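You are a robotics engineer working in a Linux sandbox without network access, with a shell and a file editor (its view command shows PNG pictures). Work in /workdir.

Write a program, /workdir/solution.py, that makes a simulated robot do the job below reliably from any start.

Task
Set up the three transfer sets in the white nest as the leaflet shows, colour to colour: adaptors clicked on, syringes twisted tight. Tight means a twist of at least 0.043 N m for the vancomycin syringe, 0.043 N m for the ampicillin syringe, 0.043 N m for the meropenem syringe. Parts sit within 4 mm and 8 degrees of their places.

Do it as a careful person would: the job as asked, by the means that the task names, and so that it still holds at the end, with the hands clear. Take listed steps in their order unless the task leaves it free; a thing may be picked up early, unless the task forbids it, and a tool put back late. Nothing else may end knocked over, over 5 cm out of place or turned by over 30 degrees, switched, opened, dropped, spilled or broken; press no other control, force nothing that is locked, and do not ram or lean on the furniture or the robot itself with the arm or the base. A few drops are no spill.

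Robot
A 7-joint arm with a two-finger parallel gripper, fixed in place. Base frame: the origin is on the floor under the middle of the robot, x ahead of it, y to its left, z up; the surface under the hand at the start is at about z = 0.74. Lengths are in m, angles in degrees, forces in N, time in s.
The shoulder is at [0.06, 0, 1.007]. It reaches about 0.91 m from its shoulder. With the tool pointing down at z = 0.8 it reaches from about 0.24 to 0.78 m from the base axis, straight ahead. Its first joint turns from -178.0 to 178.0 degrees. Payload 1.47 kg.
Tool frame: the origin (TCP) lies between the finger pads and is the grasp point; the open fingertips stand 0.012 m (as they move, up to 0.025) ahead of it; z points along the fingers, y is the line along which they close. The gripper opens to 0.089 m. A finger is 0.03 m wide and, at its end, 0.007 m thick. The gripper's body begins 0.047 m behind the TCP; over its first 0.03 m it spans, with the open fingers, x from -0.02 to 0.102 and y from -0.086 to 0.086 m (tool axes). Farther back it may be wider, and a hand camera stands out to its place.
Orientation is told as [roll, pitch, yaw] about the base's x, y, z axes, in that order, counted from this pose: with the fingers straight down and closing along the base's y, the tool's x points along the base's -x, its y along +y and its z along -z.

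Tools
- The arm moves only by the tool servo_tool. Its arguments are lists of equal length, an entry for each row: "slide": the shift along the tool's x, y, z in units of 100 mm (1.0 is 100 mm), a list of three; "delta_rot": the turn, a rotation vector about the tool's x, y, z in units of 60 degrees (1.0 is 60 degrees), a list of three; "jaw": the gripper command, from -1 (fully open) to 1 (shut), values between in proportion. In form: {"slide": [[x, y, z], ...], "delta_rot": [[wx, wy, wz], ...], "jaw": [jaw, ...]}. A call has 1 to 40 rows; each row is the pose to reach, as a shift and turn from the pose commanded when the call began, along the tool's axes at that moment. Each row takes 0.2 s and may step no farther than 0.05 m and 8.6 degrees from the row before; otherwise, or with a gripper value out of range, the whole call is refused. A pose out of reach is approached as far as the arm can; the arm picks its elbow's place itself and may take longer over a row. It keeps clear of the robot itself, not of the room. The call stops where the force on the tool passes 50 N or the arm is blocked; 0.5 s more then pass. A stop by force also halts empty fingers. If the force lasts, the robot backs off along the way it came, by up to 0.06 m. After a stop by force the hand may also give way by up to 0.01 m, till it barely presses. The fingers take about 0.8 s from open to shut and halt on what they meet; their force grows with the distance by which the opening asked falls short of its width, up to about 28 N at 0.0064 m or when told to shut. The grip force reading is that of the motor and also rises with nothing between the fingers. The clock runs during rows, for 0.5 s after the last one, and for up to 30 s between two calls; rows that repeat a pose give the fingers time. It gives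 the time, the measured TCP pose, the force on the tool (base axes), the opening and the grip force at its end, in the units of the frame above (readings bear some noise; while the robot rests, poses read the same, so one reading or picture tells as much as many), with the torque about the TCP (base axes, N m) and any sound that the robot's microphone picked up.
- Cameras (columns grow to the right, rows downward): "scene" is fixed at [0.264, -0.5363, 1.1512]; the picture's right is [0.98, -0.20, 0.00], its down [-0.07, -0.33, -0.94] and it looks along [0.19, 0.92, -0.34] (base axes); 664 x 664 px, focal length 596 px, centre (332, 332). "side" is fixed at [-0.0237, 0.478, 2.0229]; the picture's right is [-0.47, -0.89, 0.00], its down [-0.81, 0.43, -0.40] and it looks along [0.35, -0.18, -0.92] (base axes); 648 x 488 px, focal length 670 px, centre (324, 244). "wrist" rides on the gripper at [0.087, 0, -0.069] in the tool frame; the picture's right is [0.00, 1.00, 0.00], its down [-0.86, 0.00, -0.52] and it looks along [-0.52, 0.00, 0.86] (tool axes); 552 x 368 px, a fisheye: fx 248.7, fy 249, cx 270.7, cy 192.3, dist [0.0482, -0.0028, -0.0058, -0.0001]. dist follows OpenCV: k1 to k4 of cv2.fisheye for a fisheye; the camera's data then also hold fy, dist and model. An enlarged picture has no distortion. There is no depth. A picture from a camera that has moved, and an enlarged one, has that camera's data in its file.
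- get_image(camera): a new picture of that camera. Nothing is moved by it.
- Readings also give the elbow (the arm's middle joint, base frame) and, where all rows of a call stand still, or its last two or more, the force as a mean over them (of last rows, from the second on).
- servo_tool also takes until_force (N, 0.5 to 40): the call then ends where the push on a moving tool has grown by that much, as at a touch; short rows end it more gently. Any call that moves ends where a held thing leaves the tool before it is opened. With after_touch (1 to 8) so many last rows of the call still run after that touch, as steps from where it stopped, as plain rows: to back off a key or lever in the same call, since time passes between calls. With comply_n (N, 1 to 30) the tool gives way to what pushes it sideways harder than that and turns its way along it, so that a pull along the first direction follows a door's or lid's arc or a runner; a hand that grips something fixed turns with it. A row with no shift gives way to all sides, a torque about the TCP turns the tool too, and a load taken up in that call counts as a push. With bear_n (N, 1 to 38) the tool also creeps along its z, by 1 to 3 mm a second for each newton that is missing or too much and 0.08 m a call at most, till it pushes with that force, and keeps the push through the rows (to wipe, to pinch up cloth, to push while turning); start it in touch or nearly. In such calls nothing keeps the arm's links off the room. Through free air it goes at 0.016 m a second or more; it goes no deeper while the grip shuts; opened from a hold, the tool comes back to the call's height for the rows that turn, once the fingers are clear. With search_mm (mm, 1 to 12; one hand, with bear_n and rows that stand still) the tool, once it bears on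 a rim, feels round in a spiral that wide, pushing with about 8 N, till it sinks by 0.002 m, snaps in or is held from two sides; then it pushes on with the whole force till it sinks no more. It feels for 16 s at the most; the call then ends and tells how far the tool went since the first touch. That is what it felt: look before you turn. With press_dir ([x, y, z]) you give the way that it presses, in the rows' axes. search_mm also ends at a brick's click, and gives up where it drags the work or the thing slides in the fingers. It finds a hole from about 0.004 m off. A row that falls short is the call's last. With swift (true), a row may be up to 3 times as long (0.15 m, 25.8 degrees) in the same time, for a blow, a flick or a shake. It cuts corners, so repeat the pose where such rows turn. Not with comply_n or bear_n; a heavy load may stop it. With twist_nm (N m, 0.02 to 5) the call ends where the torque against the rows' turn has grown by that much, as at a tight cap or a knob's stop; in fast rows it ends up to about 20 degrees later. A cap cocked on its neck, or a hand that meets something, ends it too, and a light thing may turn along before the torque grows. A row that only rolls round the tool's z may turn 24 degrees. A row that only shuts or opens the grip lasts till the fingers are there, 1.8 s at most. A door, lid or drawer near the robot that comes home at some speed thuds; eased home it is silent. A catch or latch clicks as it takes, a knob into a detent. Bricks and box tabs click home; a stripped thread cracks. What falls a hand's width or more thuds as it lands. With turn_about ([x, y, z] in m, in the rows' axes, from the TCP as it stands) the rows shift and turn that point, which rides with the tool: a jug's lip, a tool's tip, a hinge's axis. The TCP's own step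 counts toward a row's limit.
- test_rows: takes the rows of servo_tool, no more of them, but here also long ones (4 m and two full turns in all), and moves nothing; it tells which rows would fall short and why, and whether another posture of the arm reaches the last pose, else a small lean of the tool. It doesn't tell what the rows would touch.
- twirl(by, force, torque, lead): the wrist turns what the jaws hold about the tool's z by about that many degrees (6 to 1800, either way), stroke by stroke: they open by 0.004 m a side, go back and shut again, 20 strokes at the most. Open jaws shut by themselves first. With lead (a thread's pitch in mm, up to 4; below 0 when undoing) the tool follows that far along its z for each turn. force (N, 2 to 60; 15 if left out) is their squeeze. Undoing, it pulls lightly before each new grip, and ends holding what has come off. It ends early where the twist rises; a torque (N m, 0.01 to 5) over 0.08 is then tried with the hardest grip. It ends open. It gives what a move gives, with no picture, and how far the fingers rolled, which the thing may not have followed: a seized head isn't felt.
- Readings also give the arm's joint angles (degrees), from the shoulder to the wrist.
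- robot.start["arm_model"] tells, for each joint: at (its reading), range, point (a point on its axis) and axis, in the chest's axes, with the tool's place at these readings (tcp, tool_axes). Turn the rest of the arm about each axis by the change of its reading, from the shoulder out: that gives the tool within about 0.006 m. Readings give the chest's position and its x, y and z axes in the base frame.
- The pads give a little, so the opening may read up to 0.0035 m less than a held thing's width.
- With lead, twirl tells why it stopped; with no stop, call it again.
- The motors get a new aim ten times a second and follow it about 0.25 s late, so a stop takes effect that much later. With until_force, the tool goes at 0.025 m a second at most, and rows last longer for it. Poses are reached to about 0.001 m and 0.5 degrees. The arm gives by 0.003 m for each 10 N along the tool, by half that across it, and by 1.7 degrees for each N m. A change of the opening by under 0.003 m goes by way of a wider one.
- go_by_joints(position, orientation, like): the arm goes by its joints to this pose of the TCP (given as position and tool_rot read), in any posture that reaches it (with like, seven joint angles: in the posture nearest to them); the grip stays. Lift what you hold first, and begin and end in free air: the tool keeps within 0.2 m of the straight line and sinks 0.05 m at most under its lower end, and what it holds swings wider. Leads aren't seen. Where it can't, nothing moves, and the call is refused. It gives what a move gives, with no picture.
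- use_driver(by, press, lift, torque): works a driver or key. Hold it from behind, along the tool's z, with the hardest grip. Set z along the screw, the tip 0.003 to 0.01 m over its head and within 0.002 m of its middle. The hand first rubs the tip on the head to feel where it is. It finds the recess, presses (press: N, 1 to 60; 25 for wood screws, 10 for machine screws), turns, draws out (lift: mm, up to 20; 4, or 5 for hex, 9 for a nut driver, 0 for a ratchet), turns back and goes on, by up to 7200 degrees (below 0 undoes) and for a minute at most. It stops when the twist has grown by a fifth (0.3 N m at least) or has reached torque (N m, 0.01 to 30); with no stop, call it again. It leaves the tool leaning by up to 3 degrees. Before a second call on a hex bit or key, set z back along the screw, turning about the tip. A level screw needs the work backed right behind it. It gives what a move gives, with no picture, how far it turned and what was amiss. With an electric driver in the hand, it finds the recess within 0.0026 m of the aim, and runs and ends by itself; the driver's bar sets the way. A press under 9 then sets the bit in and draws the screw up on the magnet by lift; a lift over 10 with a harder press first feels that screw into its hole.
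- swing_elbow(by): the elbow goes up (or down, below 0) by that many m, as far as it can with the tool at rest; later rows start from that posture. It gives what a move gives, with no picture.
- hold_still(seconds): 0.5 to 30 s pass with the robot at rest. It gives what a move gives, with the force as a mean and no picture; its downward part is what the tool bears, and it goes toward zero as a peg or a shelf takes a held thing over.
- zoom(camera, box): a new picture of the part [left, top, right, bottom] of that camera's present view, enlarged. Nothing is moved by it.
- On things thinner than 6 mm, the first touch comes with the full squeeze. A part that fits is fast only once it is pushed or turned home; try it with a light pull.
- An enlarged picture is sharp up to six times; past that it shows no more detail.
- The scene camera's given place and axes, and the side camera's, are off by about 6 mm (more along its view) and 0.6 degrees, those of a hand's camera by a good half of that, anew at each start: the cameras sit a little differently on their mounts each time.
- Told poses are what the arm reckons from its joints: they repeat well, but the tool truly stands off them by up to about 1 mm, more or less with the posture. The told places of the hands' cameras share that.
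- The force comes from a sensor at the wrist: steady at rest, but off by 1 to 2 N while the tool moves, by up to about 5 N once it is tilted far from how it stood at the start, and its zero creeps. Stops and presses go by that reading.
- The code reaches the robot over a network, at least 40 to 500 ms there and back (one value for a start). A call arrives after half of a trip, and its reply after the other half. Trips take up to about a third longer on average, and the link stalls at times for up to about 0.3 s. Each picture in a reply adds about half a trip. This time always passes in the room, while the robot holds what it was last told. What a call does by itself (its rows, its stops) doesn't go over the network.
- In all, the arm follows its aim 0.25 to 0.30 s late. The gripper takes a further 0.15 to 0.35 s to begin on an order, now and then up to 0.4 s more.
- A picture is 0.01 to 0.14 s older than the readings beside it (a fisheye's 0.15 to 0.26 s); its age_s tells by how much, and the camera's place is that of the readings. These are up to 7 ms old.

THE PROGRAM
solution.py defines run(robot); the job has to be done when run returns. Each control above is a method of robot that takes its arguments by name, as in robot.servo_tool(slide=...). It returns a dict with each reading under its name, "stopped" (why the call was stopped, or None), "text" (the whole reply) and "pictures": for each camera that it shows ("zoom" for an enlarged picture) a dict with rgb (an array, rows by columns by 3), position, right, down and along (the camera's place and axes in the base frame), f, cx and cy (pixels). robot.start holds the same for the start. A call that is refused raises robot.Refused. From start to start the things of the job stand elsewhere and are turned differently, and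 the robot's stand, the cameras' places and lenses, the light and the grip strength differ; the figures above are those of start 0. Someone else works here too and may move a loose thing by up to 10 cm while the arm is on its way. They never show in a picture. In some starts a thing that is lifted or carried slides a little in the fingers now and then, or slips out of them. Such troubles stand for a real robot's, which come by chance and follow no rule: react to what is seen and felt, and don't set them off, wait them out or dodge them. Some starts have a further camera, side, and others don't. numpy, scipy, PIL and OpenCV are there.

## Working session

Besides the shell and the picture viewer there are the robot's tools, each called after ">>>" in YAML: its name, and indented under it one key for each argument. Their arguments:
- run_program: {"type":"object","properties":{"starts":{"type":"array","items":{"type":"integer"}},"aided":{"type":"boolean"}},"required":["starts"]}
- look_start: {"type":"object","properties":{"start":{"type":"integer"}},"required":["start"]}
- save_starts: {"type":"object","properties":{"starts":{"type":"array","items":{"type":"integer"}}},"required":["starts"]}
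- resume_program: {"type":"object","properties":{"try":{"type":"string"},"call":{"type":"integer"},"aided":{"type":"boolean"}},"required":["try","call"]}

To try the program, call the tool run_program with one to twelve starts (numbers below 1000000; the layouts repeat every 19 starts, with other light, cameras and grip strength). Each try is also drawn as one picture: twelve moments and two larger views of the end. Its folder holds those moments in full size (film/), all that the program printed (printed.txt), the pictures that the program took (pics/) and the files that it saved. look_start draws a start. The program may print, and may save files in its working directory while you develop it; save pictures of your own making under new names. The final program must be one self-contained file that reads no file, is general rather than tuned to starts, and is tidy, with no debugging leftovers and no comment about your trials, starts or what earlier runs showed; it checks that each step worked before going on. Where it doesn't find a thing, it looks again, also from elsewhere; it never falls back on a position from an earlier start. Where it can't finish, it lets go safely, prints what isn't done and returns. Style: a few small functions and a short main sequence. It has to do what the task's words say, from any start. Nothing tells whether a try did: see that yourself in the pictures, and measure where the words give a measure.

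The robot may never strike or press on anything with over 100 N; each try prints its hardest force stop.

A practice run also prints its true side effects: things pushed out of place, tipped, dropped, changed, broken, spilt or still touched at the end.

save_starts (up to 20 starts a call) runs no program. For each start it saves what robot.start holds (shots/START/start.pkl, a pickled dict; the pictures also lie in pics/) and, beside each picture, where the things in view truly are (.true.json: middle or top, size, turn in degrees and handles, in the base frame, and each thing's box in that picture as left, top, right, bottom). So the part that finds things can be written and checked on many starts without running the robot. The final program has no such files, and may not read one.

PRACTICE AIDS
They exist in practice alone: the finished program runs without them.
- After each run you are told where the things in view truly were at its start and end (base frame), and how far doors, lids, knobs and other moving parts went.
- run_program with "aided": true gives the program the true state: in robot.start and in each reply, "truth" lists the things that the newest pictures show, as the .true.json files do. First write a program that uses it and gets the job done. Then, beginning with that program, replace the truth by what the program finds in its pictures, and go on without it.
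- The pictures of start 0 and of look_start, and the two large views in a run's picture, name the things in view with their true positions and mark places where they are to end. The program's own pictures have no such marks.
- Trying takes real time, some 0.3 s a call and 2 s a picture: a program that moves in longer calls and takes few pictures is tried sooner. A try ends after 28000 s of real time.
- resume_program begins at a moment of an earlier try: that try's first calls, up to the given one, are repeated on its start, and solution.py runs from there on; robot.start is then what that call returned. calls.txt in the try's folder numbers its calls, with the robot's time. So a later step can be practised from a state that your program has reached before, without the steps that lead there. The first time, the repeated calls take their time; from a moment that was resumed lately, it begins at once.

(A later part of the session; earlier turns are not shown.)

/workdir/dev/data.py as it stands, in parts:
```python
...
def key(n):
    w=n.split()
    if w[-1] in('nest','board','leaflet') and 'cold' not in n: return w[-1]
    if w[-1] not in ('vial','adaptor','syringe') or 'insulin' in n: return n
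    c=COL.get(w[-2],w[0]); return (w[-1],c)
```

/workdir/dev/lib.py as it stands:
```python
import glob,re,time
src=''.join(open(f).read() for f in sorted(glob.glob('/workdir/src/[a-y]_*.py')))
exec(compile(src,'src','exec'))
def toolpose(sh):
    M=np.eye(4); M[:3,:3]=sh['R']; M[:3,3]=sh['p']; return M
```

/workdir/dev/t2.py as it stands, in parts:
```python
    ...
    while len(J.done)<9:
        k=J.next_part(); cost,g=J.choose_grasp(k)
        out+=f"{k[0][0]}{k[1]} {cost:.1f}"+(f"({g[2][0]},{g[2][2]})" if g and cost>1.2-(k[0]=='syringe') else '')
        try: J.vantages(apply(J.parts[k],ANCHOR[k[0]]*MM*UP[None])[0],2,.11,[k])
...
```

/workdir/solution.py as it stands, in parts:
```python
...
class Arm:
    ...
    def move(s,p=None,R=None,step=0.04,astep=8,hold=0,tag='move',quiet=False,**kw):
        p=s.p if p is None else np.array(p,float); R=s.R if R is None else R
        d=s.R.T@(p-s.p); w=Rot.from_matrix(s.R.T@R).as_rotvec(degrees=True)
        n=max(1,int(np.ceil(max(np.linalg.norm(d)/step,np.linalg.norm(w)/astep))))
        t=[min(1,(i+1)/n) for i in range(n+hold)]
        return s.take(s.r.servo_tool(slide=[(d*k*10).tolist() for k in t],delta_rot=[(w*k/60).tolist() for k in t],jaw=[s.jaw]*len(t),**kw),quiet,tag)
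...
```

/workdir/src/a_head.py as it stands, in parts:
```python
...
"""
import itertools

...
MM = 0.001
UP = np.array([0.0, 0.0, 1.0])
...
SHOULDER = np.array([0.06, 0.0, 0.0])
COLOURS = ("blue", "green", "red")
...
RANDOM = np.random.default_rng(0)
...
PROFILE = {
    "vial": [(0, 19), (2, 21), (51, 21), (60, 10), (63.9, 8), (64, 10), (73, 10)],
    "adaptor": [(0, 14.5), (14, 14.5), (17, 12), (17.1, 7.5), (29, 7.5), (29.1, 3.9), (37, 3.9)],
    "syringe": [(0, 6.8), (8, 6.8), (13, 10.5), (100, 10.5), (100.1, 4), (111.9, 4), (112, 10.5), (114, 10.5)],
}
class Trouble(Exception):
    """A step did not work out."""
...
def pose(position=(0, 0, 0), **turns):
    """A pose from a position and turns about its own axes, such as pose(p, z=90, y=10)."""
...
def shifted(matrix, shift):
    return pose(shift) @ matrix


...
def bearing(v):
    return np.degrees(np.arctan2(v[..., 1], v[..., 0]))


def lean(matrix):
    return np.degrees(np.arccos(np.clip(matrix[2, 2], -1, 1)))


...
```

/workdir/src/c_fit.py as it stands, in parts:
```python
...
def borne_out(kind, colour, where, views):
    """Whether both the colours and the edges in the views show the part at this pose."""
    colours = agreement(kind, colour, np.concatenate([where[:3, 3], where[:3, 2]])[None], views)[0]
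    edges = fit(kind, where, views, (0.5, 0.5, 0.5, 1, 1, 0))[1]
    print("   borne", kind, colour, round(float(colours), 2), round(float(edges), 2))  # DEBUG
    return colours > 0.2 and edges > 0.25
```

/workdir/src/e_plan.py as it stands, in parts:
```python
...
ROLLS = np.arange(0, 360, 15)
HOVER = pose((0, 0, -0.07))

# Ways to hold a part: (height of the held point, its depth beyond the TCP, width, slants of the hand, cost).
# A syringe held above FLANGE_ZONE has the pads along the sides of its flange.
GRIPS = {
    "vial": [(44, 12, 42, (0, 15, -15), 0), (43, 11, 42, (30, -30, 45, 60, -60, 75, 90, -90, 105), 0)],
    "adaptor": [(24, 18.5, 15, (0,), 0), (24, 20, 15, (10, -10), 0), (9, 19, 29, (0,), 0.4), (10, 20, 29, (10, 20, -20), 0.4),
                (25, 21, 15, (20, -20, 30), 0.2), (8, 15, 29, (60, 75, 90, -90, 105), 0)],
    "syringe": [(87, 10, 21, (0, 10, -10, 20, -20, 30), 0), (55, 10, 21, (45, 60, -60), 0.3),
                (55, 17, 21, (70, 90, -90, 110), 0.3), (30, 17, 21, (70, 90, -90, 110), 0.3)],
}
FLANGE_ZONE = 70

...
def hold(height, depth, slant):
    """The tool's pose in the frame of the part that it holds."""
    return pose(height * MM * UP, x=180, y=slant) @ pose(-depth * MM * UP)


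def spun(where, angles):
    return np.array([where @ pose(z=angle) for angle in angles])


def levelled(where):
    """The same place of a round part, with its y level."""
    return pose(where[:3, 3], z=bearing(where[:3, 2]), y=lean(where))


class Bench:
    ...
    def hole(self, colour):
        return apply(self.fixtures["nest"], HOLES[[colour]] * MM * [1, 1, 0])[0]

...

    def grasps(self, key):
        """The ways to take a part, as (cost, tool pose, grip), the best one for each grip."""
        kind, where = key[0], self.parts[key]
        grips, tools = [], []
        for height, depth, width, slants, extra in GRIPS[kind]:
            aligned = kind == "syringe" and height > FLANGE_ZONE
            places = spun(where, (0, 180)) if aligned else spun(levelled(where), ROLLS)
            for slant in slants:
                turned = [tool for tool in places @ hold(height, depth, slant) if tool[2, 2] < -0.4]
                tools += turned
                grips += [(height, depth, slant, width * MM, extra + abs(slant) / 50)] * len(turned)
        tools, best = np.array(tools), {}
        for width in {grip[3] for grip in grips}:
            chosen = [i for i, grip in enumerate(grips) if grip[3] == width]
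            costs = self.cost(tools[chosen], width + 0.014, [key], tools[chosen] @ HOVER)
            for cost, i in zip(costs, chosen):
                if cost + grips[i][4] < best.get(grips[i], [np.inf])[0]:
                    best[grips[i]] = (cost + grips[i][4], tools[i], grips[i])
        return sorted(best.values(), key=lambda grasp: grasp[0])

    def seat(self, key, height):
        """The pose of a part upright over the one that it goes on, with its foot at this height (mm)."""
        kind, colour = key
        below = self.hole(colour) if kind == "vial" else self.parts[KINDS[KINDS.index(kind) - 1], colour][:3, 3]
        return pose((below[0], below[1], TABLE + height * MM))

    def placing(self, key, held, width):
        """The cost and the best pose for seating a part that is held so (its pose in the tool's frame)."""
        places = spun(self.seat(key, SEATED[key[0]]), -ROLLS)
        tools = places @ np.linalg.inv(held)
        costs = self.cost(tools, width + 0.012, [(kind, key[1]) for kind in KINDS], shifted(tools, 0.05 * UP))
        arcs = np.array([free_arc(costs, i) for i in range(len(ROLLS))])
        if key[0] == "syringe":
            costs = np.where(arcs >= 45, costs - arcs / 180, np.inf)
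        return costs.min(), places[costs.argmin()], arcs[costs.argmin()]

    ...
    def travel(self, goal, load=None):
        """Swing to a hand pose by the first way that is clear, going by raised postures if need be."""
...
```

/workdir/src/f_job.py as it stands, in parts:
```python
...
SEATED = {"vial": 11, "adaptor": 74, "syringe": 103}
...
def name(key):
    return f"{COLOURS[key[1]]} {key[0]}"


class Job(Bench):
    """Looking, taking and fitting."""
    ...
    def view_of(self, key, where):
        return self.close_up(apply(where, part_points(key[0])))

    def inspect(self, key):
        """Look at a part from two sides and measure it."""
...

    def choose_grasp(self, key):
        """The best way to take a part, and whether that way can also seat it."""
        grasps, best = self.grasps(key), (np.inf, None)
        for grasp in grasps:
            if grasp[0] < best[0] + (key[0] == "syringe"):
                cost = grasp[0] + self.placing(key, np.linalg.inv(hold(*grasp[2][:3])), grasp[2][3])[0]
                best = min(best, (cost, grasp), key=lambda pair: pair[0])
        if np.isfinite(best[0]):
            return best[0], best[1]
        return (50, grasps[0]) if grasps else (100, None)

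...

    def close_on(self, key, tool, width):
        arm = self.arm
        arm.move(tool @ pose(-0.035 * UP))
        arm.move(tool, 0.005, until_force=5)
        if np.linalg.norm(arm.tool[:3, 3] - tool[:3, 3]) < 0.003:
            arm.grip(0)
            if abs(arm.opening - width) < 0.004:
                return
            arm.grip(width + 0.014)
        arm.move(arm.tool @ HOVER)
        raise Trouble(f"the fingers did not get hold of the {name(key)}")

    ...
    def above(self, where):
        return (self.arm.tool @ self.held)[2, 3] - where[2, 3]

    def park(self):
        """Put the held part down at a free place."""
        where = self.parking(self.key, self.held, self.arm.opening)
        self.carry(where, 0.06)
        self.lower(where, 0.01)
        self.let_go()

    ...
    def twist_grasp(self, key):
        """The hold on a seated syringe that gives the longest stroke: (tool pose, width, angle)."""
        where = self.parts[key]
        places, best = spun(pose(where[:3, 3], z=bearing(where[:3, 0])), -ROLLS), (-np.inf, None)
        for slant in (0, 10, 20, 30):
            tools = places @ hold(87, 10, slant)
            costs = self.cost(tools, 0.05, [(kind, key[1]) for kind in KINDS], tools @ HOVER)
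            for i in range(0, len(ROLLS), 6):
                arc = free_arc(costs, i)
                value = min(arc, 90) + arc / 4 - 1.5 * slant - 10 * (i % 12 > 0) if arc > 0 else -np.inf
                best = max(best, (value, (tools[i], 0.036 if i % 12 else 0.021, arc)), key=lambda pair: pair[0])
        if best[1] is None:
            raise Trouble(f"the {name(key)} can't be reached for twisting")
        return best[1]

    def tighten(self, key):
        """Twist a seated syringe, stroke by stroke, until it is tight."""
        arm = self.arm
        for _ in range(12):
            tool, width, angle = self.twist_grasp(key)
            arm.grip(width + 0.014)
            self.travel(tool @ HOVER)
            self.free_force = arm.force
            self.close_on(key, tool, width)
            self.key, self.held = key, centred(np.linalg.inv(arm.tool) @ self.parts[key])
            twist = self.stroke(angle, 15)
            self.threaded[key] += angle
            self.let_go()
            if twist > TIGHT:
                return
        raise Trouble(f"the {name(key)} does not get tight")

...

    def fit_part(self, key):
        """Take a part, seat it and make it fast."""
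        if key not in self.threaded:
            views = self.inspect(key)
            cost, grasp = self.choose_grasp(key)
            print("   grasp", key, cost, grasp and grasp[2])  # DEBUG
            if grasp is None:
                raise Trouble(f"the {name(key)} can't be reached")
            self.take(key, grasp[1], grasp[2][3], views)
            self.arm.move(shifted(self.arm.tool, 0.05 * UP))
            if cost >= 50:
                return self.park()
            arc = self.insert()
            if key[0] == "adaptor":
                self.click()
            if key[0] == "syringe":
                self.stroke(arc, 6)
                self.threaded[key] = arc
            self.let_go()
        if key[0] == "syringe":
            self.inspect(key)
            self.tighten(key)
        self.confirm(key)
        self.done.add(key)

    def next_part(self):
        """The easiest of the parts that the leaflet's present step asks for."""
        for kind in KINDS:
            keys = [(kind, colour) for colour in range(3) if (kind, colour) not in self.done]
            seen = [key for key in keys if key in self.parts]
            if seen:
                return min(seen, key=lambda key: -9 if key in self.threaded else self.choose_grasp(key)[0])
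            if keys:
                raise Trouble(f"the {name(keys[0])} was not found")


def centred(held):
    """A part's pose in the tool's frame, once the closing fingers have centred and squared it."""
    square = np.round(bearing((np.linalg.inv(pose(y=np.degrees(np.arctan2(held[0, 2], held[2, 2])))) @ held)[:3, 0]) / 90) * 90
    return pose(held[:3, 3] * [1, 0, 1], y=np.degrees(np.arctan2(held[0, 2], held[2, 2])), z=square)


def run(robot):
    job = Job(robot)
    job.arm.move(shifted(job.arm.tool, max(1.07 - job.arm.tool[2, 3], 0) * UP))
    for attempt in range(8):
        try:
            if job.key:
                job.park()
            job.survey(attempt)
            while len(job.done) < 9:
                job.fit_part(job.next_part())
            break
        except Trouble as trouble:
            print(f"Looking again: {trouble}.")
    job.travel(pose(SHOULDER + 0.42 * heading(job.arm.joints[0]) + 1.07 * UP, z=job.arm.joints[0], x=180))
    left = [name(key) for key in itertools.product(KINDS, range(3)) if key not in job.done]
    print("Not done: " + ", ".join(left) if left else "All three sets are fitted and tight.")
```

```bash
cd /workdir/dev; df -h /workdir | tail -1; ls ../runs/016_start0 ../runs/016_start0/pics | head -30 | tr '\n' ' '; python3 - <<'E'
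p='../src/e_plan.py'; s=open(p).read()
a=s.index('# Ways to hold a part'); b=s.index('FLANGE_ZONE = 70')
s=s[:a]+'''# Ways to hold a part: (height of the held point, its depth beyond the TCP, width, slants of the hand, cost).
# A syringe held above FLANGE_ZONE has the pads along the sides of its flange.
GRIPS = {
    "vial": [(44, 12, 42, range(0, 106, 15), 0), (44, 18, 42, (45, 60, 120), 0.5)],
    "adaptor": [(24, 18.5, 15, [0], 0), (25, 21, 15, (10, 20, 30), 0.2), (9, 19, 29, [0], 0.4), (10, 20, 29, (10, 20), 0.4),
                (8, 17, 29, range(60, 121, 15), 0)],
    "syringe": [(87, 10, 21, (0, 10, 20, 30), 0), (55, 10, 21, (45, 60), 0.3), (64, 10, 21, [60], 0.3),
                (55, 17, 21, [90], 0.3), (55, 21, 21, (70, 110), 0.3), (28, 21, 21, (70, 90, 110), 0.5)],
}
'''+s[b:]
a=s.index('    def grasps(self'); b=s.index('    def seat(self')
s=s[:a]+'''    def grasps(self, key, nudge=(0, 0)):
        """The ways to take a part, cheapest first, with the best roll of the hand for each grip."""
        kind, where, found = key[0], self.parts[key], []
        for height, depth, width, slants, extra in GRIPS[kind]:
            aligned = kind == "syringe" and height > FLANGE_ZONE
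            places = spun(where, (0, 180)) if aligned else spun(levelled(where), ROLLS + nudge[0])
            slants = sorted({sign * slant + nudge[1] for slant in slants for sign in (1, -1)})
            holds = np.array([hold(height, depth, slant) for slant in slants])
            tools = places @ holds[:, None]
            costs = np.full(tools.shape[:2], np.inf)
            down = tools[..., 2, 2] < -0.4
            costs[down] = self.cost(tools[down], width * MM + SPARE, [key], tools[down] @ HOVER)
            found += [Grasp(row.min() + extra + abs(slant) / 50, options[row.argmin()], np.linalg.inv(grip), width * MM)
                      for row, options, grip, slant in zip(costs, tools, holds, slants) if np.isfinite(row.min())]
        return sorted(found, key=lambda grasp: grasp.cost)

'''+s[b:]
s=s.replace('HOVER = pose((0, 0, -0.07))\n','HOVER = pose((0, 0, -0.07))\nSPARE = 0.014\nGrasp = collections.namedtuple("Grasp", "cost tool held width")\n')
s=s.replace('width + 0.012','width + SPARE')
s=s.replace('''def levelled(where):''','''def centred(held):
    """A part's pose in the tool's frame once the closing fingers have centred and squared it."""
    upright = pose(held[:3, 3] * [1, 0, 1], y=np.degrees(np.arctan2(held[0, 2], held[2, 2])))
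    return upright @ pose(z=90 * np.round(bearing(upright[:3, :3].T @ held[:3, 0]) / 90))


def levelled(where):''')
open(p,'w').write(s)
p='../src/a_head.py'; s=open(p).read(); s=s.replace("import itertools","import collections\nimport itertools"); open(p,'w').write(s)
p='../src/f_job.py'; s=open(p).read()
a=s.index('def centred(held)'); b=s.index('def run(robot)'); s=s[:a]+s[b:]
s=s.replace('+ 0.014','+ SPARE')
a=s.index('    def choose_grasp'); b=s.index('    def close_on')
s=s[:a]+'''    def choose_grasp(self, key, nudges=1):
        """The best way to take a part, and what it costs to seat it so: infinite if it has to be put down first."""
        for nudge in [(0, 0), *RANDOM.uniform(-7, 7, (nudges - 1, 2))]:
            grasps = self.grasps(key, nudge)
            if grasps:
                totals = [grasp.cost + self.placing(key, grasp.held, grasp.width)[0] for grasp in grasps[:8]]
                return grasps[np.argmin(totals)], min(totals)
        return None, np.inf

    def take(self, key, grasp, views):
        """Take a part and lift it, after a last look from just above."""
        arm, kind, where = self.arm, key[0], self.parts[key]
        arm.grip(grasp.width + SPARE)
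        self.travel(grasp.tool @ HOVER)
        views = views + [self.view_of(key, where)]
        now = fit(kind, where, views, (2, 2, 2, 4, 4, 4 * (kind == "syringe")), flange=kind == "syringe")[0]
        if not borne_out(*key, now, views[-1:]):
            raise Trouble(f"the {name(key)} has moved")
        self.parts[key] = now
        self.close_on(key, now @ np.linalg.inv(where) @ grasp.tool, grasp.width)
        arm.move(shifted(arm.tool, 0.05 * UP))

'''+s[b:]
s=s.replace('''            if abs(arm.opening - width) < 0.004:
                return
''','''            if abs(arm.opening - width) < 0.004:
                self.key, self.held = key, centred(np.linalg.inv(arm.tool) @ self.parts[key])
                return
''')
s=s.replace('''            self.key, self.held = key, centred(np.linalg.inv(arm.tool) @ self.parts[key])
            twist =''','''            twist =''')
s=s.replace('''        where = self.parts[key]
        places, best = spun(pose(where[:3, 3], z=bearing(where[:3, 0])), -ROLLS), (-np.inf, None)''','''        where = self.parts[key] = pose(self.hole(key[1]) + SEATED["syringe"] * MM * UP, z=bearing(self.parts[key][:3, 0]))
        places, best = spun(where, -ROLLS), (-np.inf, None)''')
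s=s.replace("min(arc, 90) + arc / 4 - 1.5 * slant - 10 * (i % 12 > 0)","min(arc, 90) + arc / 8 - slant - 10 * (i % 12 > 0)")
s=s.replace('''            cost, grasp = self.choose_grasp(key)
            print("   grasp", key, cost, grasp and grasp[2])  # DEBUG
            if grasp is None:
                raise Trouble(f"the {name(key)} can't be reached")
            self.take(key, grasp[1], grasp[2][3], views)
            self.arm.move(shifted(self.arm.tool, 0.05 * UP))
            if cost >= 50:
''','''            grasp, cost = self.choose_grasp(key, 12)
            print("   grasp", key, cost, grasp and (180 - lean(grasp.held), grasp.width))  # DEBUG
            if grasp is None:
                return self.make_room(key)
            self.take(key, grasp, views)
            if not np.isfinite(cost):
''')
s=s.replace('''    def fit_part(self, key):''','''    def make_room(self, key):
        """Move the nearest loose neighbour of a part that the hand can't get at."""
        gaps = {other: np.linalg.norm(where[:2, 3] - self.parts[key][:2, 3]) for other, where in self.parts.items()
                if other != key and other not in self.done and other not in self.threaded}
        for other in sorted(gaps, key=gaps.get):
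            if gaps[other] < 0.13 and self.grasps(other):
                views = self.inspect(other)
                for grasp in self.grasps(other):
                    self.take(other, grasp, views)
                    return self.park()
        raise Trouble(f"the {name(key)} can't be reached")

    def fit_part(self, key):''')
s=s.replace('''        """The easiest of the parts that the leaflet's present step asks for."""
''','''        """The next part of the leaflet's present step: one for a far hole first, else the easiest."""
        def rank(key):
            grasp, cost = self.choose_grasp(key)
            far = np.linalg.norm((self.hole(key[1]) - SHOULDER)[:2]) - 0.67
            return key not in self.threaded, grasp is None, min(cost, 5) - 200 * max(far, 0)

''').replace("return min(seen, key=lambda key: -9 if key in self.threaded else self.choose_grasp(key)[0])","return min(seen, key=rank)")
open(p,'w').write(s)
s=open('t2.py').read()
s=s.replace("cost,g=J.choose_grasp(k)","g,cost=J.choose_grasp(k,12)").replace('(f"({g[2][0]},{g[2][2]})" if g and cost>1.2-(k[0]==\'syringe\') else \'\')','(f"({180-lean(g.held):.0f},{g.width})" if g and lean(g.held)<179 else \'\' if g else "NONE")')
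open('t2.py','w').write(s)
E
cat > ../src/z_debug.py <<'E'

# ---- development wrapper (not part of the final program)
import builtins, pickle, time, traceback
_log = open('log.txt', 'w', buffering=1)
_state = {'truth': {}, 'n': 0, 'clock': 0, 'job': None, 'pics': 0}
np.set_printoptions(precision=4, suppress=True, linewidth=200)
def print(*a):
    builtins.print(f"[{_state['n']} {_state['clock']}s p{_state['pics']}]", *a, file=_log)
    if not str(a[0]).startswith((' ', 'nest', 'board', 'leaflet', 'vial', 'adaptor', 'syringe')): builtins.print(_state['n'], *a)
class _Proxy:
    def __init__(s, r): s._r = r; s.start = r.start; s.Refused = r.Refused
    def __getattr__(s, n):
        def call(**k):
            rep = getattr(s._r, n)(**k); _state['n'] += 1; _state['clock'] = rep.get('clock', _state['clock'])
            for t in rep.get('truth') or []: _state['truth'][t['name']] = dict(t, n=_state['n'])
            if rep.get('stopped') or rep.get('heard') or 'out of reach' in rep['text']: print('     *', n, str(rep.get('stopped'))[:150], rep.get('heard'), rep.get('force'), 'REACH' * ('out of reach' in rep['text']))
            if n in ('get_image', 'zoom'):
                pic = dict(list(rep['pictures'].values())[0]); pic['rgb'] = cv2.imencode('.png', pic['rgb'])[1]; j = _state['job']
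                stack = [f.name for f in traceback.extract_stack()]
                with open('shots.pk', 'ab') as f: pickle.dump(dict(pic=pic, tool=j.arm.tool, w=j.arm.opening, truth=rep.get('truth'), n=_state['n'], stack=stack[-6:-1], white=j.white, mount=j.mount.copy(), parts=dict(j.parts), fixtures=dict(j.fixtures), key=j.key, held=j.held, cur=_state.get('cur')), f)
                _state['pics'] += 1
            return rep
        return call
def _true(key):
    n = {'vial': 'open %s vial', 'syringe': '%s syringe'}.get(key[0]); n = n % ('vancomycin', 'ampicillin', 'meropenem')[key[1]] if n else COLOURS[key[1]] + ' vial adaptor'
    return _state['truth'].get(n)
def _err(key, W):
    t = _true(key)
    if t is None or W is None: return ''
    d = (W[:3, 3] + W[:3, 2] * PROFILE[key[0]][-1][0] / 2000 - t['centre']) * 1000
    return f"{key[0][0]}{key[1]} err {d.round(1)} lean {lean(W):.1f}/{t['tilt']}" + (f" yaw {(bearing(W[:3, 0]) - t['yaw'] + 90) % 180 - 90:.0f}" if key[0] == 'syringe' else '') + (f" (old {t['n']})" if t['n'] < _state['n'] - 25 else '')
def _wrap(name, after):
    f = getattr(Job, name)
    def g(self, *a, **k):
        if name == 'view_of': _state['cur'] = a
        r = f(self, *a, **k); after(self, *a); return r
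    setattr(Job, name, g)
_wrap('view_of', lambda s, *a: None)
_wrap('survey', lambda s, *a: print('  SURVEY mount', s.mount, 'nest', s.fixtures['nest'][:2, 3], round(bearing(s.fixtures['nest'][:3, 0]), 2), _state['truth'].get('vial nest', {}).get('centre'), _state['truth'].get('vial nest', {}).get('yaw'), '\n   ' + '\n   '.join(_err(k, w) for k, w in s.parts.items())))
_wrap('inspect', lambda s, k: print('  INSPECT', _err(k, s.parts[k])))
_wrap('take', lambda s, k, *a: print('  TAKEN', _err(k, s.parts[k]), 'w', s.arm.opening, 'held', s.held[:3, 3], round(lean(s.held), 1)))
_wrap('check_hold', lambda s: print('  HOLD', _err(s.key, s.arm.tool @ s.held), 'q', s.arm.joints))
_wrap('confirm', lambda s, k: print('  CONFIRM', _err(k, s.parts[k])))
_init = Job.__init__
def _i(self, r): _state['job'] = self; _init(self, r)
Job.__init__ = _i
_run = run
def run(robot):
    t0 = time.time()
    try: _run(_Proxy(robot))
    finally: print(f'real {time.time() - t0:.0f} cpu {time.process_time():.0f}')
E
cat > build.sh <<'E'
cd /workdir; cat src/[a-z]_*.py > solution.py; python3 -c "import solution"
E
sh build.sh; export OMP_NUM_THREADS=1 OPENBLAS_NUM_THREADS=1; (python3 t2.py 0 1 3 8 9 10 > /tmp/o1 2>&1 & python3 t2.py 12 13 14 15 17 18 > /tmp/o2 2>&1; wait); cat /tmp/o1 /tmp/o2
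```

```text
/dev/vda        252G  2.1G   80G   3% /
../runs/016_start0: calls.txt film film.png pics printed.txt shots.pkl solution.py  ../runs/016_start0/pics: 000_scene.json 000_scene.png 000_side.json 000_side.png 000_wrist.json 000_wrist.png 002_wrist.json 002_wrist.png 003_scene.json 003_scene.png 009_wrist.json 009_wrist.png 012_wrist.json 012_wrist.png 016_wrist.json 016_wrist.png 019_wrist.json 019_wrist.png 023_wrist.json 023_wrist.png 0: nest views 3 v2 0.0 v1 0.0 v0 0.0 a0 0.0 a1 0.0 a2 0.7(10,0.015) s2 -0.9[150,0] s0 -0.3(20,0.021)[150,0] s1 0.6(30,0.021)[150,0]  13s
1: nest views 3 v0 0.2 v1 0.1 v2 0.1 a0 0.3 a1 0.7(10,0.015) a2 0.0 s0 -0.3(10,0.021)[60,10] s1 -0.8[75,10] s2 -0.9[150,0]  12s
3: nest views 3 v2 0.4(15,0.042) v1 1.2(15,0.042) v0 2.0(45,0.042) a1 0.0 a0 0.1 a2 0.2 s2 -0.9[180,0] s1 -0.9[180,0] s0 -0.8[180,0]  12s
8: nest views 3 v1 0.0 v2 0.1 v0 3.3(60,0.042) a2 0.0 a1 0.0 a0 0.0 s2 -0.8[150,0] s0 -0.7[135,0] s1 -0.7(10,0.021)[150,0]  12s
9: nest views 3 v0 0.4(15,0.042) v1 0.1 v2 0.2 a0 0.4(10,0.015) a1 0.0 a2 0.0 s0 0.1(20,0.021)[60,20] s1 -0.8[150,0] s2 -0.8[150,0]  13s
10: nest views 3 v0 0.0 v1 0.5(15,0.042) v2 0.7(15,0.042) a0 0.0 a1 0.1 a2 0.5 s2 -0.9[150,0] s0 -0.9[135,0] s1 -0.8[135,0]  11s
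12: nest views 3 v0 0.1 v1 0.1 v2 1.6(45,0.042) a0 0.0 a2 0.0 a1 0.4(10,0.015) s0 -0.8[135,0] s2 -0.3(10,0.021)[150,0] s1 -0.9[135,0]  12s
13: nest views 3 v2 0.0 v0 0.0 v1 0.1 a0 0.0 a2 0.0 a1 0.9(20,0.015) s0 -0.9[150,0] s1 -0.8[150,0] s2 1.8(70,0.021)[150,0]  12s
14: nest views 3 v0 0.4(15,0.042) v2 0.0 v1 0.4(15,0.042) a0 0.4(10,0.015) a1 0.0 a2 0.3 s0 0.1(20,0.021)[105,20] s2 -0.8[180,0] s1 -0.8[180,0]  12s
15: nest views 3 v2 0.1 v0 0.2 v1 0.5(15,0.042) a1 0.1 a2 0.7(20,0.015) a0 0.8 s2 -0.9[165,0] s1 inf(90,0.021)[150,0] s0 2.9(66,0.021)[150,0]  10s
17: nest views 3 v0 0.0 v1 0.1 v2 inf(105,0.042) a0 0.0 a1 0.2 a2 0.3 s0 -0.9[165,0] s2 -0.9[135,0] s1 -0.6[150,0]  12s
18: nest views 3 v2 0.0 v1 0.0 v0 0.0 a1 0.0 a0 0.0 a2 0.4 s0 -0.9[180,0] s2 -0.8[180,0] s1 inf(110,0.021)[180,0]  12s
```

```bash
cd /workdir; ls; wc -l src/*.py; cat dev/build.sh; cat src/a_head.py src/b_find.py
```

```text
dev
log.txt
pics
runs
shots
solution.py
src
start0
  104 src/a_head.py
  255 src/b_find.py
  141 src/c_fit.py
  101 src/d_arm.py
  194 src/e_plan.py
  350 src/f_job.py
   51 src/z_debug.py
 1196 total
cd /workdir; cat src/[a-z]_*.py > solution.py; python3 -c "import solution"
"""Sets up three transfer sets (vial, adaptor, syringe) in the nest, colour to colour.

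Lengths are in metres and angles in degrees, except in the shape tables, which are in millimetres.
A part's pose is a 4 x 4 matrix with its origin at the part's foot and its z along the part's axis.
"""
import collections
import itertools

import cv2
import numpy as np
from scipy.optimize import least_squares
from scipy.spatial.transform import Rotation

MM = 0.001
UP = np.array([0.0, 0.0, 1.0])
TABLE = 0.740
SHOULDER = np.array([0.06, 0.0, 0.0])
COLOURS = ("blue", "green", "red")
KINDS = ("vial", "adaptor", "syringe")
RANDOM = np.random.default_rng(0)

# Outlines of the round parts as (height, radius), from the foot up.
PROFILE = {
    "vial": [(0, 19), (2, 21), (51, 21), (60, 10), (63.9, 8), (64, 10), (73, 10)],
    "adaptor": [(0, 14.5), (14, 14.5), (17, 12), (17.1, 7.5), (29, 7.5), (29.1, 3.9), (37, 3.9)],
    "syringe": [(0, 6.8), (8, 6.8), (13, 10.5), (100, 10.5), (100.1, 4), (111.9, 4), (112, 10.5), (114, 10.5)],
}


class Trouble(Exception):
    """A step did not work out."""


# ---------------------------------------------------------------- geometry

def unit(v):
    return v / (np.linalg.norm(v, axis=-1, keepdims=True) + 1e-12)


def pose(position=(0, 0, 0), **turns):
    """A pose from a position and turns about its own axes, such as pose(p, z=90, y=10)."""
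    matrix = np.eye(4)
    matrix[:3, 3] = position
    for axis, angle in turns.items():
        matrix[:3, :3] = matrix[:3, :3] @ Rotation.from_euler(axis, angle, degrees=True).as_matrix()
    return matrix


def apply(matrix, points):
    return points @ np.swapaxes(matrix[..., :3, :3], -1, -2) + matrix[..., None, :3, 3]


def shifted(matrix, shift):
    return pose(shift) @ matrix


def heading(angle):
    angle = np.radians(angle)
    return np.stack([np.cos(angle), np.sin(angle), 0 * angle], -1)


def bearing(v):
    return np.degrees(np.arctan2(v[..., 1], v[..., 0]))


def lean(matrix):
    return np.degrees(np.arccos(np.clip(matrix[2, 2], -1, 1)))


def grid(*axes):
    return np.stack(np.meshgrid(*axes, indexing="ij"), -1).reshape(-1, len(axes)).astype(float)


def ring(radius, height, angles):
    return radius * heading(np.array(angles, float)) + height * UP


def ramp(value, low, high):
    return np.clip((value - low) / (high - low), 0, 1)


def lowest(kind, foot, axis):
    """The height of a part's lowest point."""
    height, radius = np.array(PROFILE[kind]).T * MM
    rise = axis[..., 2:]
    return foot[..., 2] + (height * rise - radius * np.sqrt(np.abs(1 - rise ** 2))).min(-1)


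def hand_boxes(opening):
    """The hand as boxes (low corner, high corner) in the tool frame, in millimetres."""
    half = opening / MM / 2
    tip = np.interp(half, [10, 21, 33, 44.5], [25, 22.5, 18.5, 12])
    boxes = []
    for x, y0, y1, z0, z1 in [(15, half, half + 7, tip - 15, tip), (15, half, half + 13, tip - 38, tip - 15),
                              (17, half + 4, half + 24, tip - 50, tip - 32), (17, half + 10, half + 42, tip - 80, tip - 50)]:
        boxes += [((-x, y0, z0), (x, y1, z1)), ((-x, -y1, z0), (x, -y0, z1))]
    return boxes + [((-21, -53, -85), (21, 53, -47)), ((-58, -20, -130), (-30, 20, -85)), ((-38, -50, -150), (38, 50, -85)),
                    ((76, -15, -95), (108, 15, -61)), ((35, -6, -125), (80, 6, -90)), ((-50, -50, -300), (50, 50, -150))]


def box_points(low, high, step):
    points = grid(*[np.linspace(a, b, int(np.ceil((b - a) / step)) + 1) for a, b in zip(low, high)])
    return points[(np.isclose(points, low) | np.isclose(points, high)).any(1)] * MM


# ---------------------------------------------------------------- pictures

BOARD, BRIGHT, DARK, CREAM, SEEN, OWN = 3, 4, 5, 6, 7, 8


class View:
    """One picture: its camera, maps of its colours, and where the hand hides the scene."""

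    def __init__(self, picture, white, mount, tool=None, opening=None):
        self.camera = {key: value for key, value in picture.items() if key != "rgb"}
        self.axes = np.array([picture["right"], picture["down"], picture["along"]])
        self.eye, self.mount, self.tool = np.array(picture["position"]), mount, tool
        self.rgb = cv2.GaussianBlur((picture["rgb"] / white).astype(np.float32), (0, 0), 0.6)
        red, green, blue = np.log(self.rgb + 0.1).transpose(2, 0, 1)
        a, b, light = red - green, blue - green, np.log(self.rgb.mean(2) + 0.01)
        glare = 0.2 * (picture["rgb"][..., 2] > 245) * (a < -0.25)
        seen = self.unhidden(opening)
        maps = [ramp(b + glare, 0.2, 0.36), ramp(np.minimum(-a, -b), 0.1, 0.26), ramp(a, 0.2, 0.5),
                ramp(np.hypot(a + 0.24, b - 0.16), 0.17, 0.09), ramp(light, 0.03, 0.25), ramp(light, -0.15, -0.45),
                ramp(a - b, 0.03, 0.07) * ramp(np.hypot(a, b), 0.2, 0.14) * ramp(light, -0.1, 0.1), seen]
        self.maps = np.dstack([(255 * m * seen).astype(np.uint8) for m in maps])

    def project(self, points):
        """Pixel columns and rows of points; the mount corrects the camera's given place."""
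        turn = Rotation.from_rotvec(self.mount[3:]).as_matrix() @ self.axes
        v = points @ turn.T.astype(points.dtype) + (self.mount[:3] - turn @ self.eye).astype(points.dtype)
        x, y, z, c = v[..., 0], v[..., 1], v[..., 2], self.camera
        if c.get("model") == "fisheye":
            across = np.sqrt(x * x + y * y) + 1e-9
            angle = np.minimum(np.arctan2(across, z), 1.5)
            square, k = angle * angle, c["dist"]
            scale = angle * (1 + square * (k[0] + square * (k[1] + square * (k[2] + square * k[3])))) / across
        else:
            scale = 1 / np.maximum(z, 0.005)
        return np.stack([c["cx"] - 0.5 + c["f"] * scale * x, c["cy"] - 0.5 + c.get("fy", c["f"]) * scale * y], -1)

    def unhidden(self, opening):
        seen = np.zeros(self.rgb.shape[:2], np.uint8)
        seen[2:-2, 2:-2] = 1
        if self.camera.get("model") == "fisheye":
            rows, columns = np.indices(seen.shape)
            seen[np.hypot(columns - self.camera["cx"], rows - self.camera["cy"]) > 265] = 0
        if self.tool is not None:
            margin = 1.5 if self.mount.any() else 4
            for low, high in hand_boxes(opening)[:9]:
                points = apply(self.tool, box_points(np.array(low) - margin, np.array(high) + margin, 15))
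                cv2.fillConvexPoly(seen, cv2.convexHull(self.project(points).astype(np.int32)), 0)
        return seen

    def pixels(self, points):
        """Indices of the pixels that show these points; points out of view land on the unseen border."""
        height, width = self.maps.shape[:2]
        at = self.project(points.astype(np.float32)) + 0.5
        return np.clip(at[..., 1], 0, height - 1).astype(int), np.clip(at[..., 0], 0, width - 1).astype(int)


def table_colour(pictures):
    middles = [p["rgb"][len(p["rgb"]) // 8:, 120:-120][::4, ::4].reshape(-1, 3) for p in pictures]
    pixels = np.concatenate(middles)
    return np.median(pixels[pixels.mean(1) > 0.6 * np.median(pixels.mean(1))], 0)


# ---------------------------------------------------------------- finding things by their colours

ANY, SIDE, TOP = 0, 1, 2
FAN, ROUND, FLANKS = (-50, -25, 0, 25, 50), range(0, 360, 60), (-90, 90)
HOLES = np.array([(-75, 6, 31), (0, 6, 31), (75, 6, 31)])
SLEEVES = np.array([(-75, 72, 46), (0, 72, 46), (75, 72, 46)])


def leaflet_face(across, up):
    """Points of the leaflet's sloping front, by their place across it and their height."""
    points = grid(across, [0], up)
    return points + np.outer(points[:, 2], [0, 0.505, 0]) - [0, 96.5, 0]


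# What a thing looks like: (points, map, weight, from where they show). A negative weight expects
# the colour to be absent. On round parts, x points toward the camera.
MARKS = {
    "vial": [(ring(7.5, 73, ROUND), OWN, 0.35, TOP), (ring(10, 68, FAN), OWN, 0.3, SIDE), (ring(21, 40, FAN), OWN, 0.5, SIDE),
             (ring(17, 55, FAN), OWN, -0.3, ANY), (ring(15, 70, (-90, 90, -120, 120)), OWN, -0.3, ANY),
             (ring(21, 20, FAN), OWN, -0.2, SIDE), (ring(27, 40, FLANKS), OWN, -0.2, ANY)],
    "adaptor": [(ring(11.5, 16, (-90, -45, 0, 45, 90)), OWN, 0.5, TOP), (ring(14, 8, (-65, -30, 0, 30, 65)), OWN, 0.5, SIDE),
                (ring(3, 29, ROUND), OWN, -0.4, TOP), (ring(20, 8, FLANKS), OWN, -0.3, ANY), (ring(19, -3, FAN), OWN, -0.3, ANY),
                (ring(2, 30, ROUND), DARK, -0.1, ANY)],
    "syringe": [(ring(10.5, 78, FAN), OWN, 0.45, SIDE), (ring(10.5, 86, FAN), OWN, 0.35, SIDE), (ring(16, 82, FLANKS), OWN, -0.4, ANY),
                (ring(10.5, 60, FAN), OWN, -0.3, SIDE), (ring(5, 113, ROUND), OWN, -0.3, ANY), (ring(5, 113, ROUND), BRIGHT, 0.3, TOP),
                (ring(4, 18, ROUND), DARK, 0.25, SIDE), (ring(17, 18, FLANKS), DARK, -0.2, SIDE)],
    "nest": [(grid([x - 26, x - 13, x, x + 13, x + 26], [-33, -23], [31]), i, 0.4, ANY) for i, x in enumerate(HOLES[:, 0])]
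            + [(grid([x - 25, x, x + 25], [-43, -14], [31]), i, -0.3, ANY) for i, x in enumerate(HOLES[:, 0])]
            + [(grid([-105, -37, 37, 105], [-12, 10, 32], [31]), BRIGHT, 0.2, ANY)],
    "board": [(grid(range(-100, 101, 25), [-80, -40, 0, 40, 92], [6]), BOARD, 0.8, ANY), (grid([-100, 100], [-92], [6]), BOARD, 0.2, ANY),
              (grid([-115, 115], range(-90, 61, 30), [3]), BOARD, -0.5, ANY), (grid(range(-90, 91, 30), [-108, 108], [3]), BOARD, -0.5, ANY),
              (grid(range(-50, 51, 10), [-91], [6]), BOARD, -0.15, ANY)],
    "leaflet": [(leaflet_face([-202, 202], range(15, 260, 30)), CREAM, 0.5, ANY), (leaflet_face(range(-180, 181, 40), [6, 130]), CREAM, 0.5, ANY),
                (leaflet_face([-219, 219], range(60, 260, 30)), CREAM, -0.5, ANY),
                (grid(range(-180, 181, 40), [-105], [0]), CREAM, -0.5, ANY)],
}
ANCHOR = {"vial": 69, "adaptor": 9, "syringe": 82}


def agreement(kind, colour, guesses, views):
    """How well each guess (origin, then axis of a part or x direction of a flat thing) suits the views."""
    points = (np.concatenate([m[0] for m in MARKS[kind]]) * MM).astype(np.float32)
    channel, weight, facing = np.concatenate([[(c, w / len(p), f)] * len(p) for p, c, w, f in MARKS[kind]]).T
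    channel = np.where(channel == OWN, colour, channel).astype(int)
    origin, axis = guesses[:, :3], unit(guesses[:, 3:])
    total, possible = 0, 0
    for view in views:
        if kind in KINDS:
            ray = unit(view.eye - origin - ANCHOR[kind] * MM * axis)
            end_on = (ray * axis).sum(1)
            front = unit(ray - end_on[:, None] * axis)
            frame = np.stack([front, np.cross(axis, front), axis], 1)
            shows = np.stack([1 + 0 * end_on, ramp(np.abs(end_on), 0.96, 0.8), ramp(end_on, 0, 0.5)], 1)[:, facing.astype(int)]
        else:
            frame, shows = np.stack([axis, np.cross(UP, axis), UP + 0 * axis], 1), 1
        rows, columns = view.pixels(origin[:, None] + points @ frame)
        total += (view.maps[rows, columns, channel] * shows) @ weight
        possible += (view.maps[rows, columns, SEEN] * shows) @ np.maximum(weight, 0)
    return total / (possible + 25 * len(views))


def best_guess(score, guesses, spread, starts=5):
    """The best of the guesses after a random climb from each of the few most promising ones."""
    if not len(guesses):
        return -1, None
    values = np.concatenate([score(guesses[i:i + 1500]) for i in range(0, len(guesses), 1500)])
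    found = []
    for _ in range(starts):
        guess = guesses[values.argmax()]
        values[(np.abs(guesses - guess) / (spread + 1e-3)).max(1) < 3] = -9
        for step in range(8):
            tries = guess + RANDOM.normal(size=(60, 6)) * spread * 0.8 ** step
            guess = tries[np.argsort(score(tries))[-6:]].mean(0)
        found.append((score(guess[None])[0], guess))
    return max(found, key=lambda pair: pair[0])


def colour_shares(points, views):
    """For each point and map, the share of the views that show that colour at or beside the point."""
    total = np.zeros((len(points), SEEN + 1), np.float32)
    for view in views:
        rows, columns = view.pixels(points)
        total += cv2.dilate(view.maps, np.ones((5, 5), np.uint8))[rows, columns]
    return total / (total[:, SEEN:] + 25 * len(views))


def table_points(step):
    points = grid(np.arange(-0.9, 1.1, step), np.arange(-1, 1, step), [TABLE])
    distance = np.linalg.norm((points - SHOULDER)[:, :2], axis=1)
    return points[(distance > 0.22) & (distance < 1.02)]


def pairs(first, second):
    return np.hstack([np.repeat(first, len(second), 0), np.tile(second, (len(first), 1))])


def find_fixture(kind, views):
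    """The pose of the nest, the board or the leaflet, or None."""
    channel, spot, step = {"nest": (1, (0, -28, 31), 0.008), "board": (BOARD, (0, 0, 6), 0.025),
                           "leaflet": (CREAM, leaflet_face([0], [130])[0], 0.035)}[kind]
    points = table_points(step)
    shares = colour_shares(points + spot[2] * MM * UP, views)[:, channel]
    guesses = pairs(points[shares > 0.35], heading(np.arange(0, 360, 10.0)))
    guesses[:, :3] -= spot[1] * MM * np.cross(UP, guesses[:, 3:])
    if kind == "leaflet":
        guesses = guesses[(np.cross(UP, guesses[:, 3:]) * unit(guesses[:, :3] * [1, 1, 0])).sum(1) > 0]
    spread = np.array([step / 2, step / 2, 0, 0.07, 0.07, 0])
    value, guess = best_guess(lambda g: agreement(kind, 0, g, views), guesses, spread, 8)
    print(kind, round(float(value), 2))  # DEBUG
    return pose(guess[:3], z=bearing(guess[3:])) if value > 0.25 else None


def part_pose(foot, axis):
    matrix = pose(foot)
    matrix[:3, :3] = Rotation.align_vectors([axis], [UP])[0].as_matrix()
    return matrix


def find_part(kind, colour, spots, views):
    """The score and pose of the part that best explains one of these coloured spots."""
    def by_foot(guesses):
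        axis = unit(guesses[:, 3:])
        return np.hstack([guesses[:, :3] - ANCHOR[kind] * MM * axis, axis])

    def height(guesses):
        return lowest(kind, guesses[:, :3], guesses[:, 3:]) - TABLE

    def score(guesses):
        guesses = by_foot(guesses)
        afloat = np.maximum(np.abs(height(guesses) - 0.003) - 0.007, 0)
        return agreement(kind, colour, guesses, views) - 30 * afloat - 0.08 * ramp(guesses[:, 5], 1, 0.7)

    tipped = [np.sin(tilt) * heading(np.arange(0, 360, 20.0)) + np.cos(tilt) * UP for tilt in np.radians([30, 60, 90])]
    found = []
    for axes in (UP[None], np.concatenate(tipped)):
        guesses = pairs(spots, axes)
        guesses = guesses[np.abs(height(by_foot(guesses)) - 0.003) < 0.008]
        guesses = RANDOM.permutation(guesses)[:12000]
        found.append(best_guess(score, guesses, np.array([0.003] * 3 + [0.12 if len(axes) > 1 else 0.04] * 3), 3))
    value, guess = max(found, key=lambda pair: pair[0])
    return value, None if guess is None else part_pose(*by_foot(guess[None]).reshape(2, 3))


def find_parts(wanted, views, free):
    """Poses of the wanted (kind, colour) parts; `free` tells which points are not in known things."""
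    floor = table_points(0.006)
    floor = floor[colour_shares(floor, views)[:, SEEN] > 0.6]
    spots = [[], [], []]
    for height in np.arange(0.008, 0.1, 0.006):
        shares = colour_shares(floor + height * UP, views)
        for colour in range(3):
            spots[colour].append(floor[shares[:, colour] > 0.4] + height * UP)
    found = {}
    for colour in range(3):
        left = np.concatenate(spots[colour])
        left, kinds = left[free(left)], [kind for kind, c in wanted if c == colour]
        while kinds:
            value, where, kind = max((find_part(k, colour, left, views) + (k,) for k in kinds), key=lambda t: t[0])
            print(kind, colour, round(float(value), 2), len(left))  # DEBUG
            if value < 0.25:
                break
            found[kind, colour] = where
            kinds.remove(kind)
            left = left[part_distance(kind, where, left) > 0.008]
    return found


def part_distance(kind, where, points):
    """How far points are outside a part, taken as a cylinder."""
    radius = {"vial": 21, "adaptor": 14.5, "syringe": 18}[kind] * MM
    return cylinder_distance(apply(np.linalg.inv(where), points), radius, PROFILE[kind][-1][0] * MM)


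def cylinder_distance(local, radius, height):
    across = np.hypot(local[..., 0], local[..., 1]) - radius
    along = np.abs(local[..., 2] - height / 2) - height / 2
    return np.hypot(np.maximum(across, 0), np.maximum(along, 0)) + np.minimum(np.maximum(across, along), 0)


def fixture_distance(kind, where, points):
    """How far points are outside the nest, the board with its rings and sleeves, or the leaflet."""
    local = apply(np.linalg.inv(where), points)
    x, y, z = np.moveaxis(local / MM, -1, 0)
    if kind == "nest":
        return np.maximum.reduce([np.abs(x) - 115, np.abs(y) - 42, z - 31]) * MM
    if kind == "leaflet":
        return np.maximum.reduce([np.abs(x) - 210, 0.451 * z - 0.893 * (y + 96.5), y - 97, z - 265]) * MM
    column = np.abs(np.abs(x) - 37.5) - 37.5
    return np.minimum.reduce([np.maximum.reduce([np.abs(x) - 107.5, np.abs(y) - 100, z - 6]),
                              np.maximum(np.hypot(column, y - 72) - 14, z - 46),
                              np.maximum(np.abs(np.hypot(column, y) - 24) - 2, z - 12)]) * MM
```

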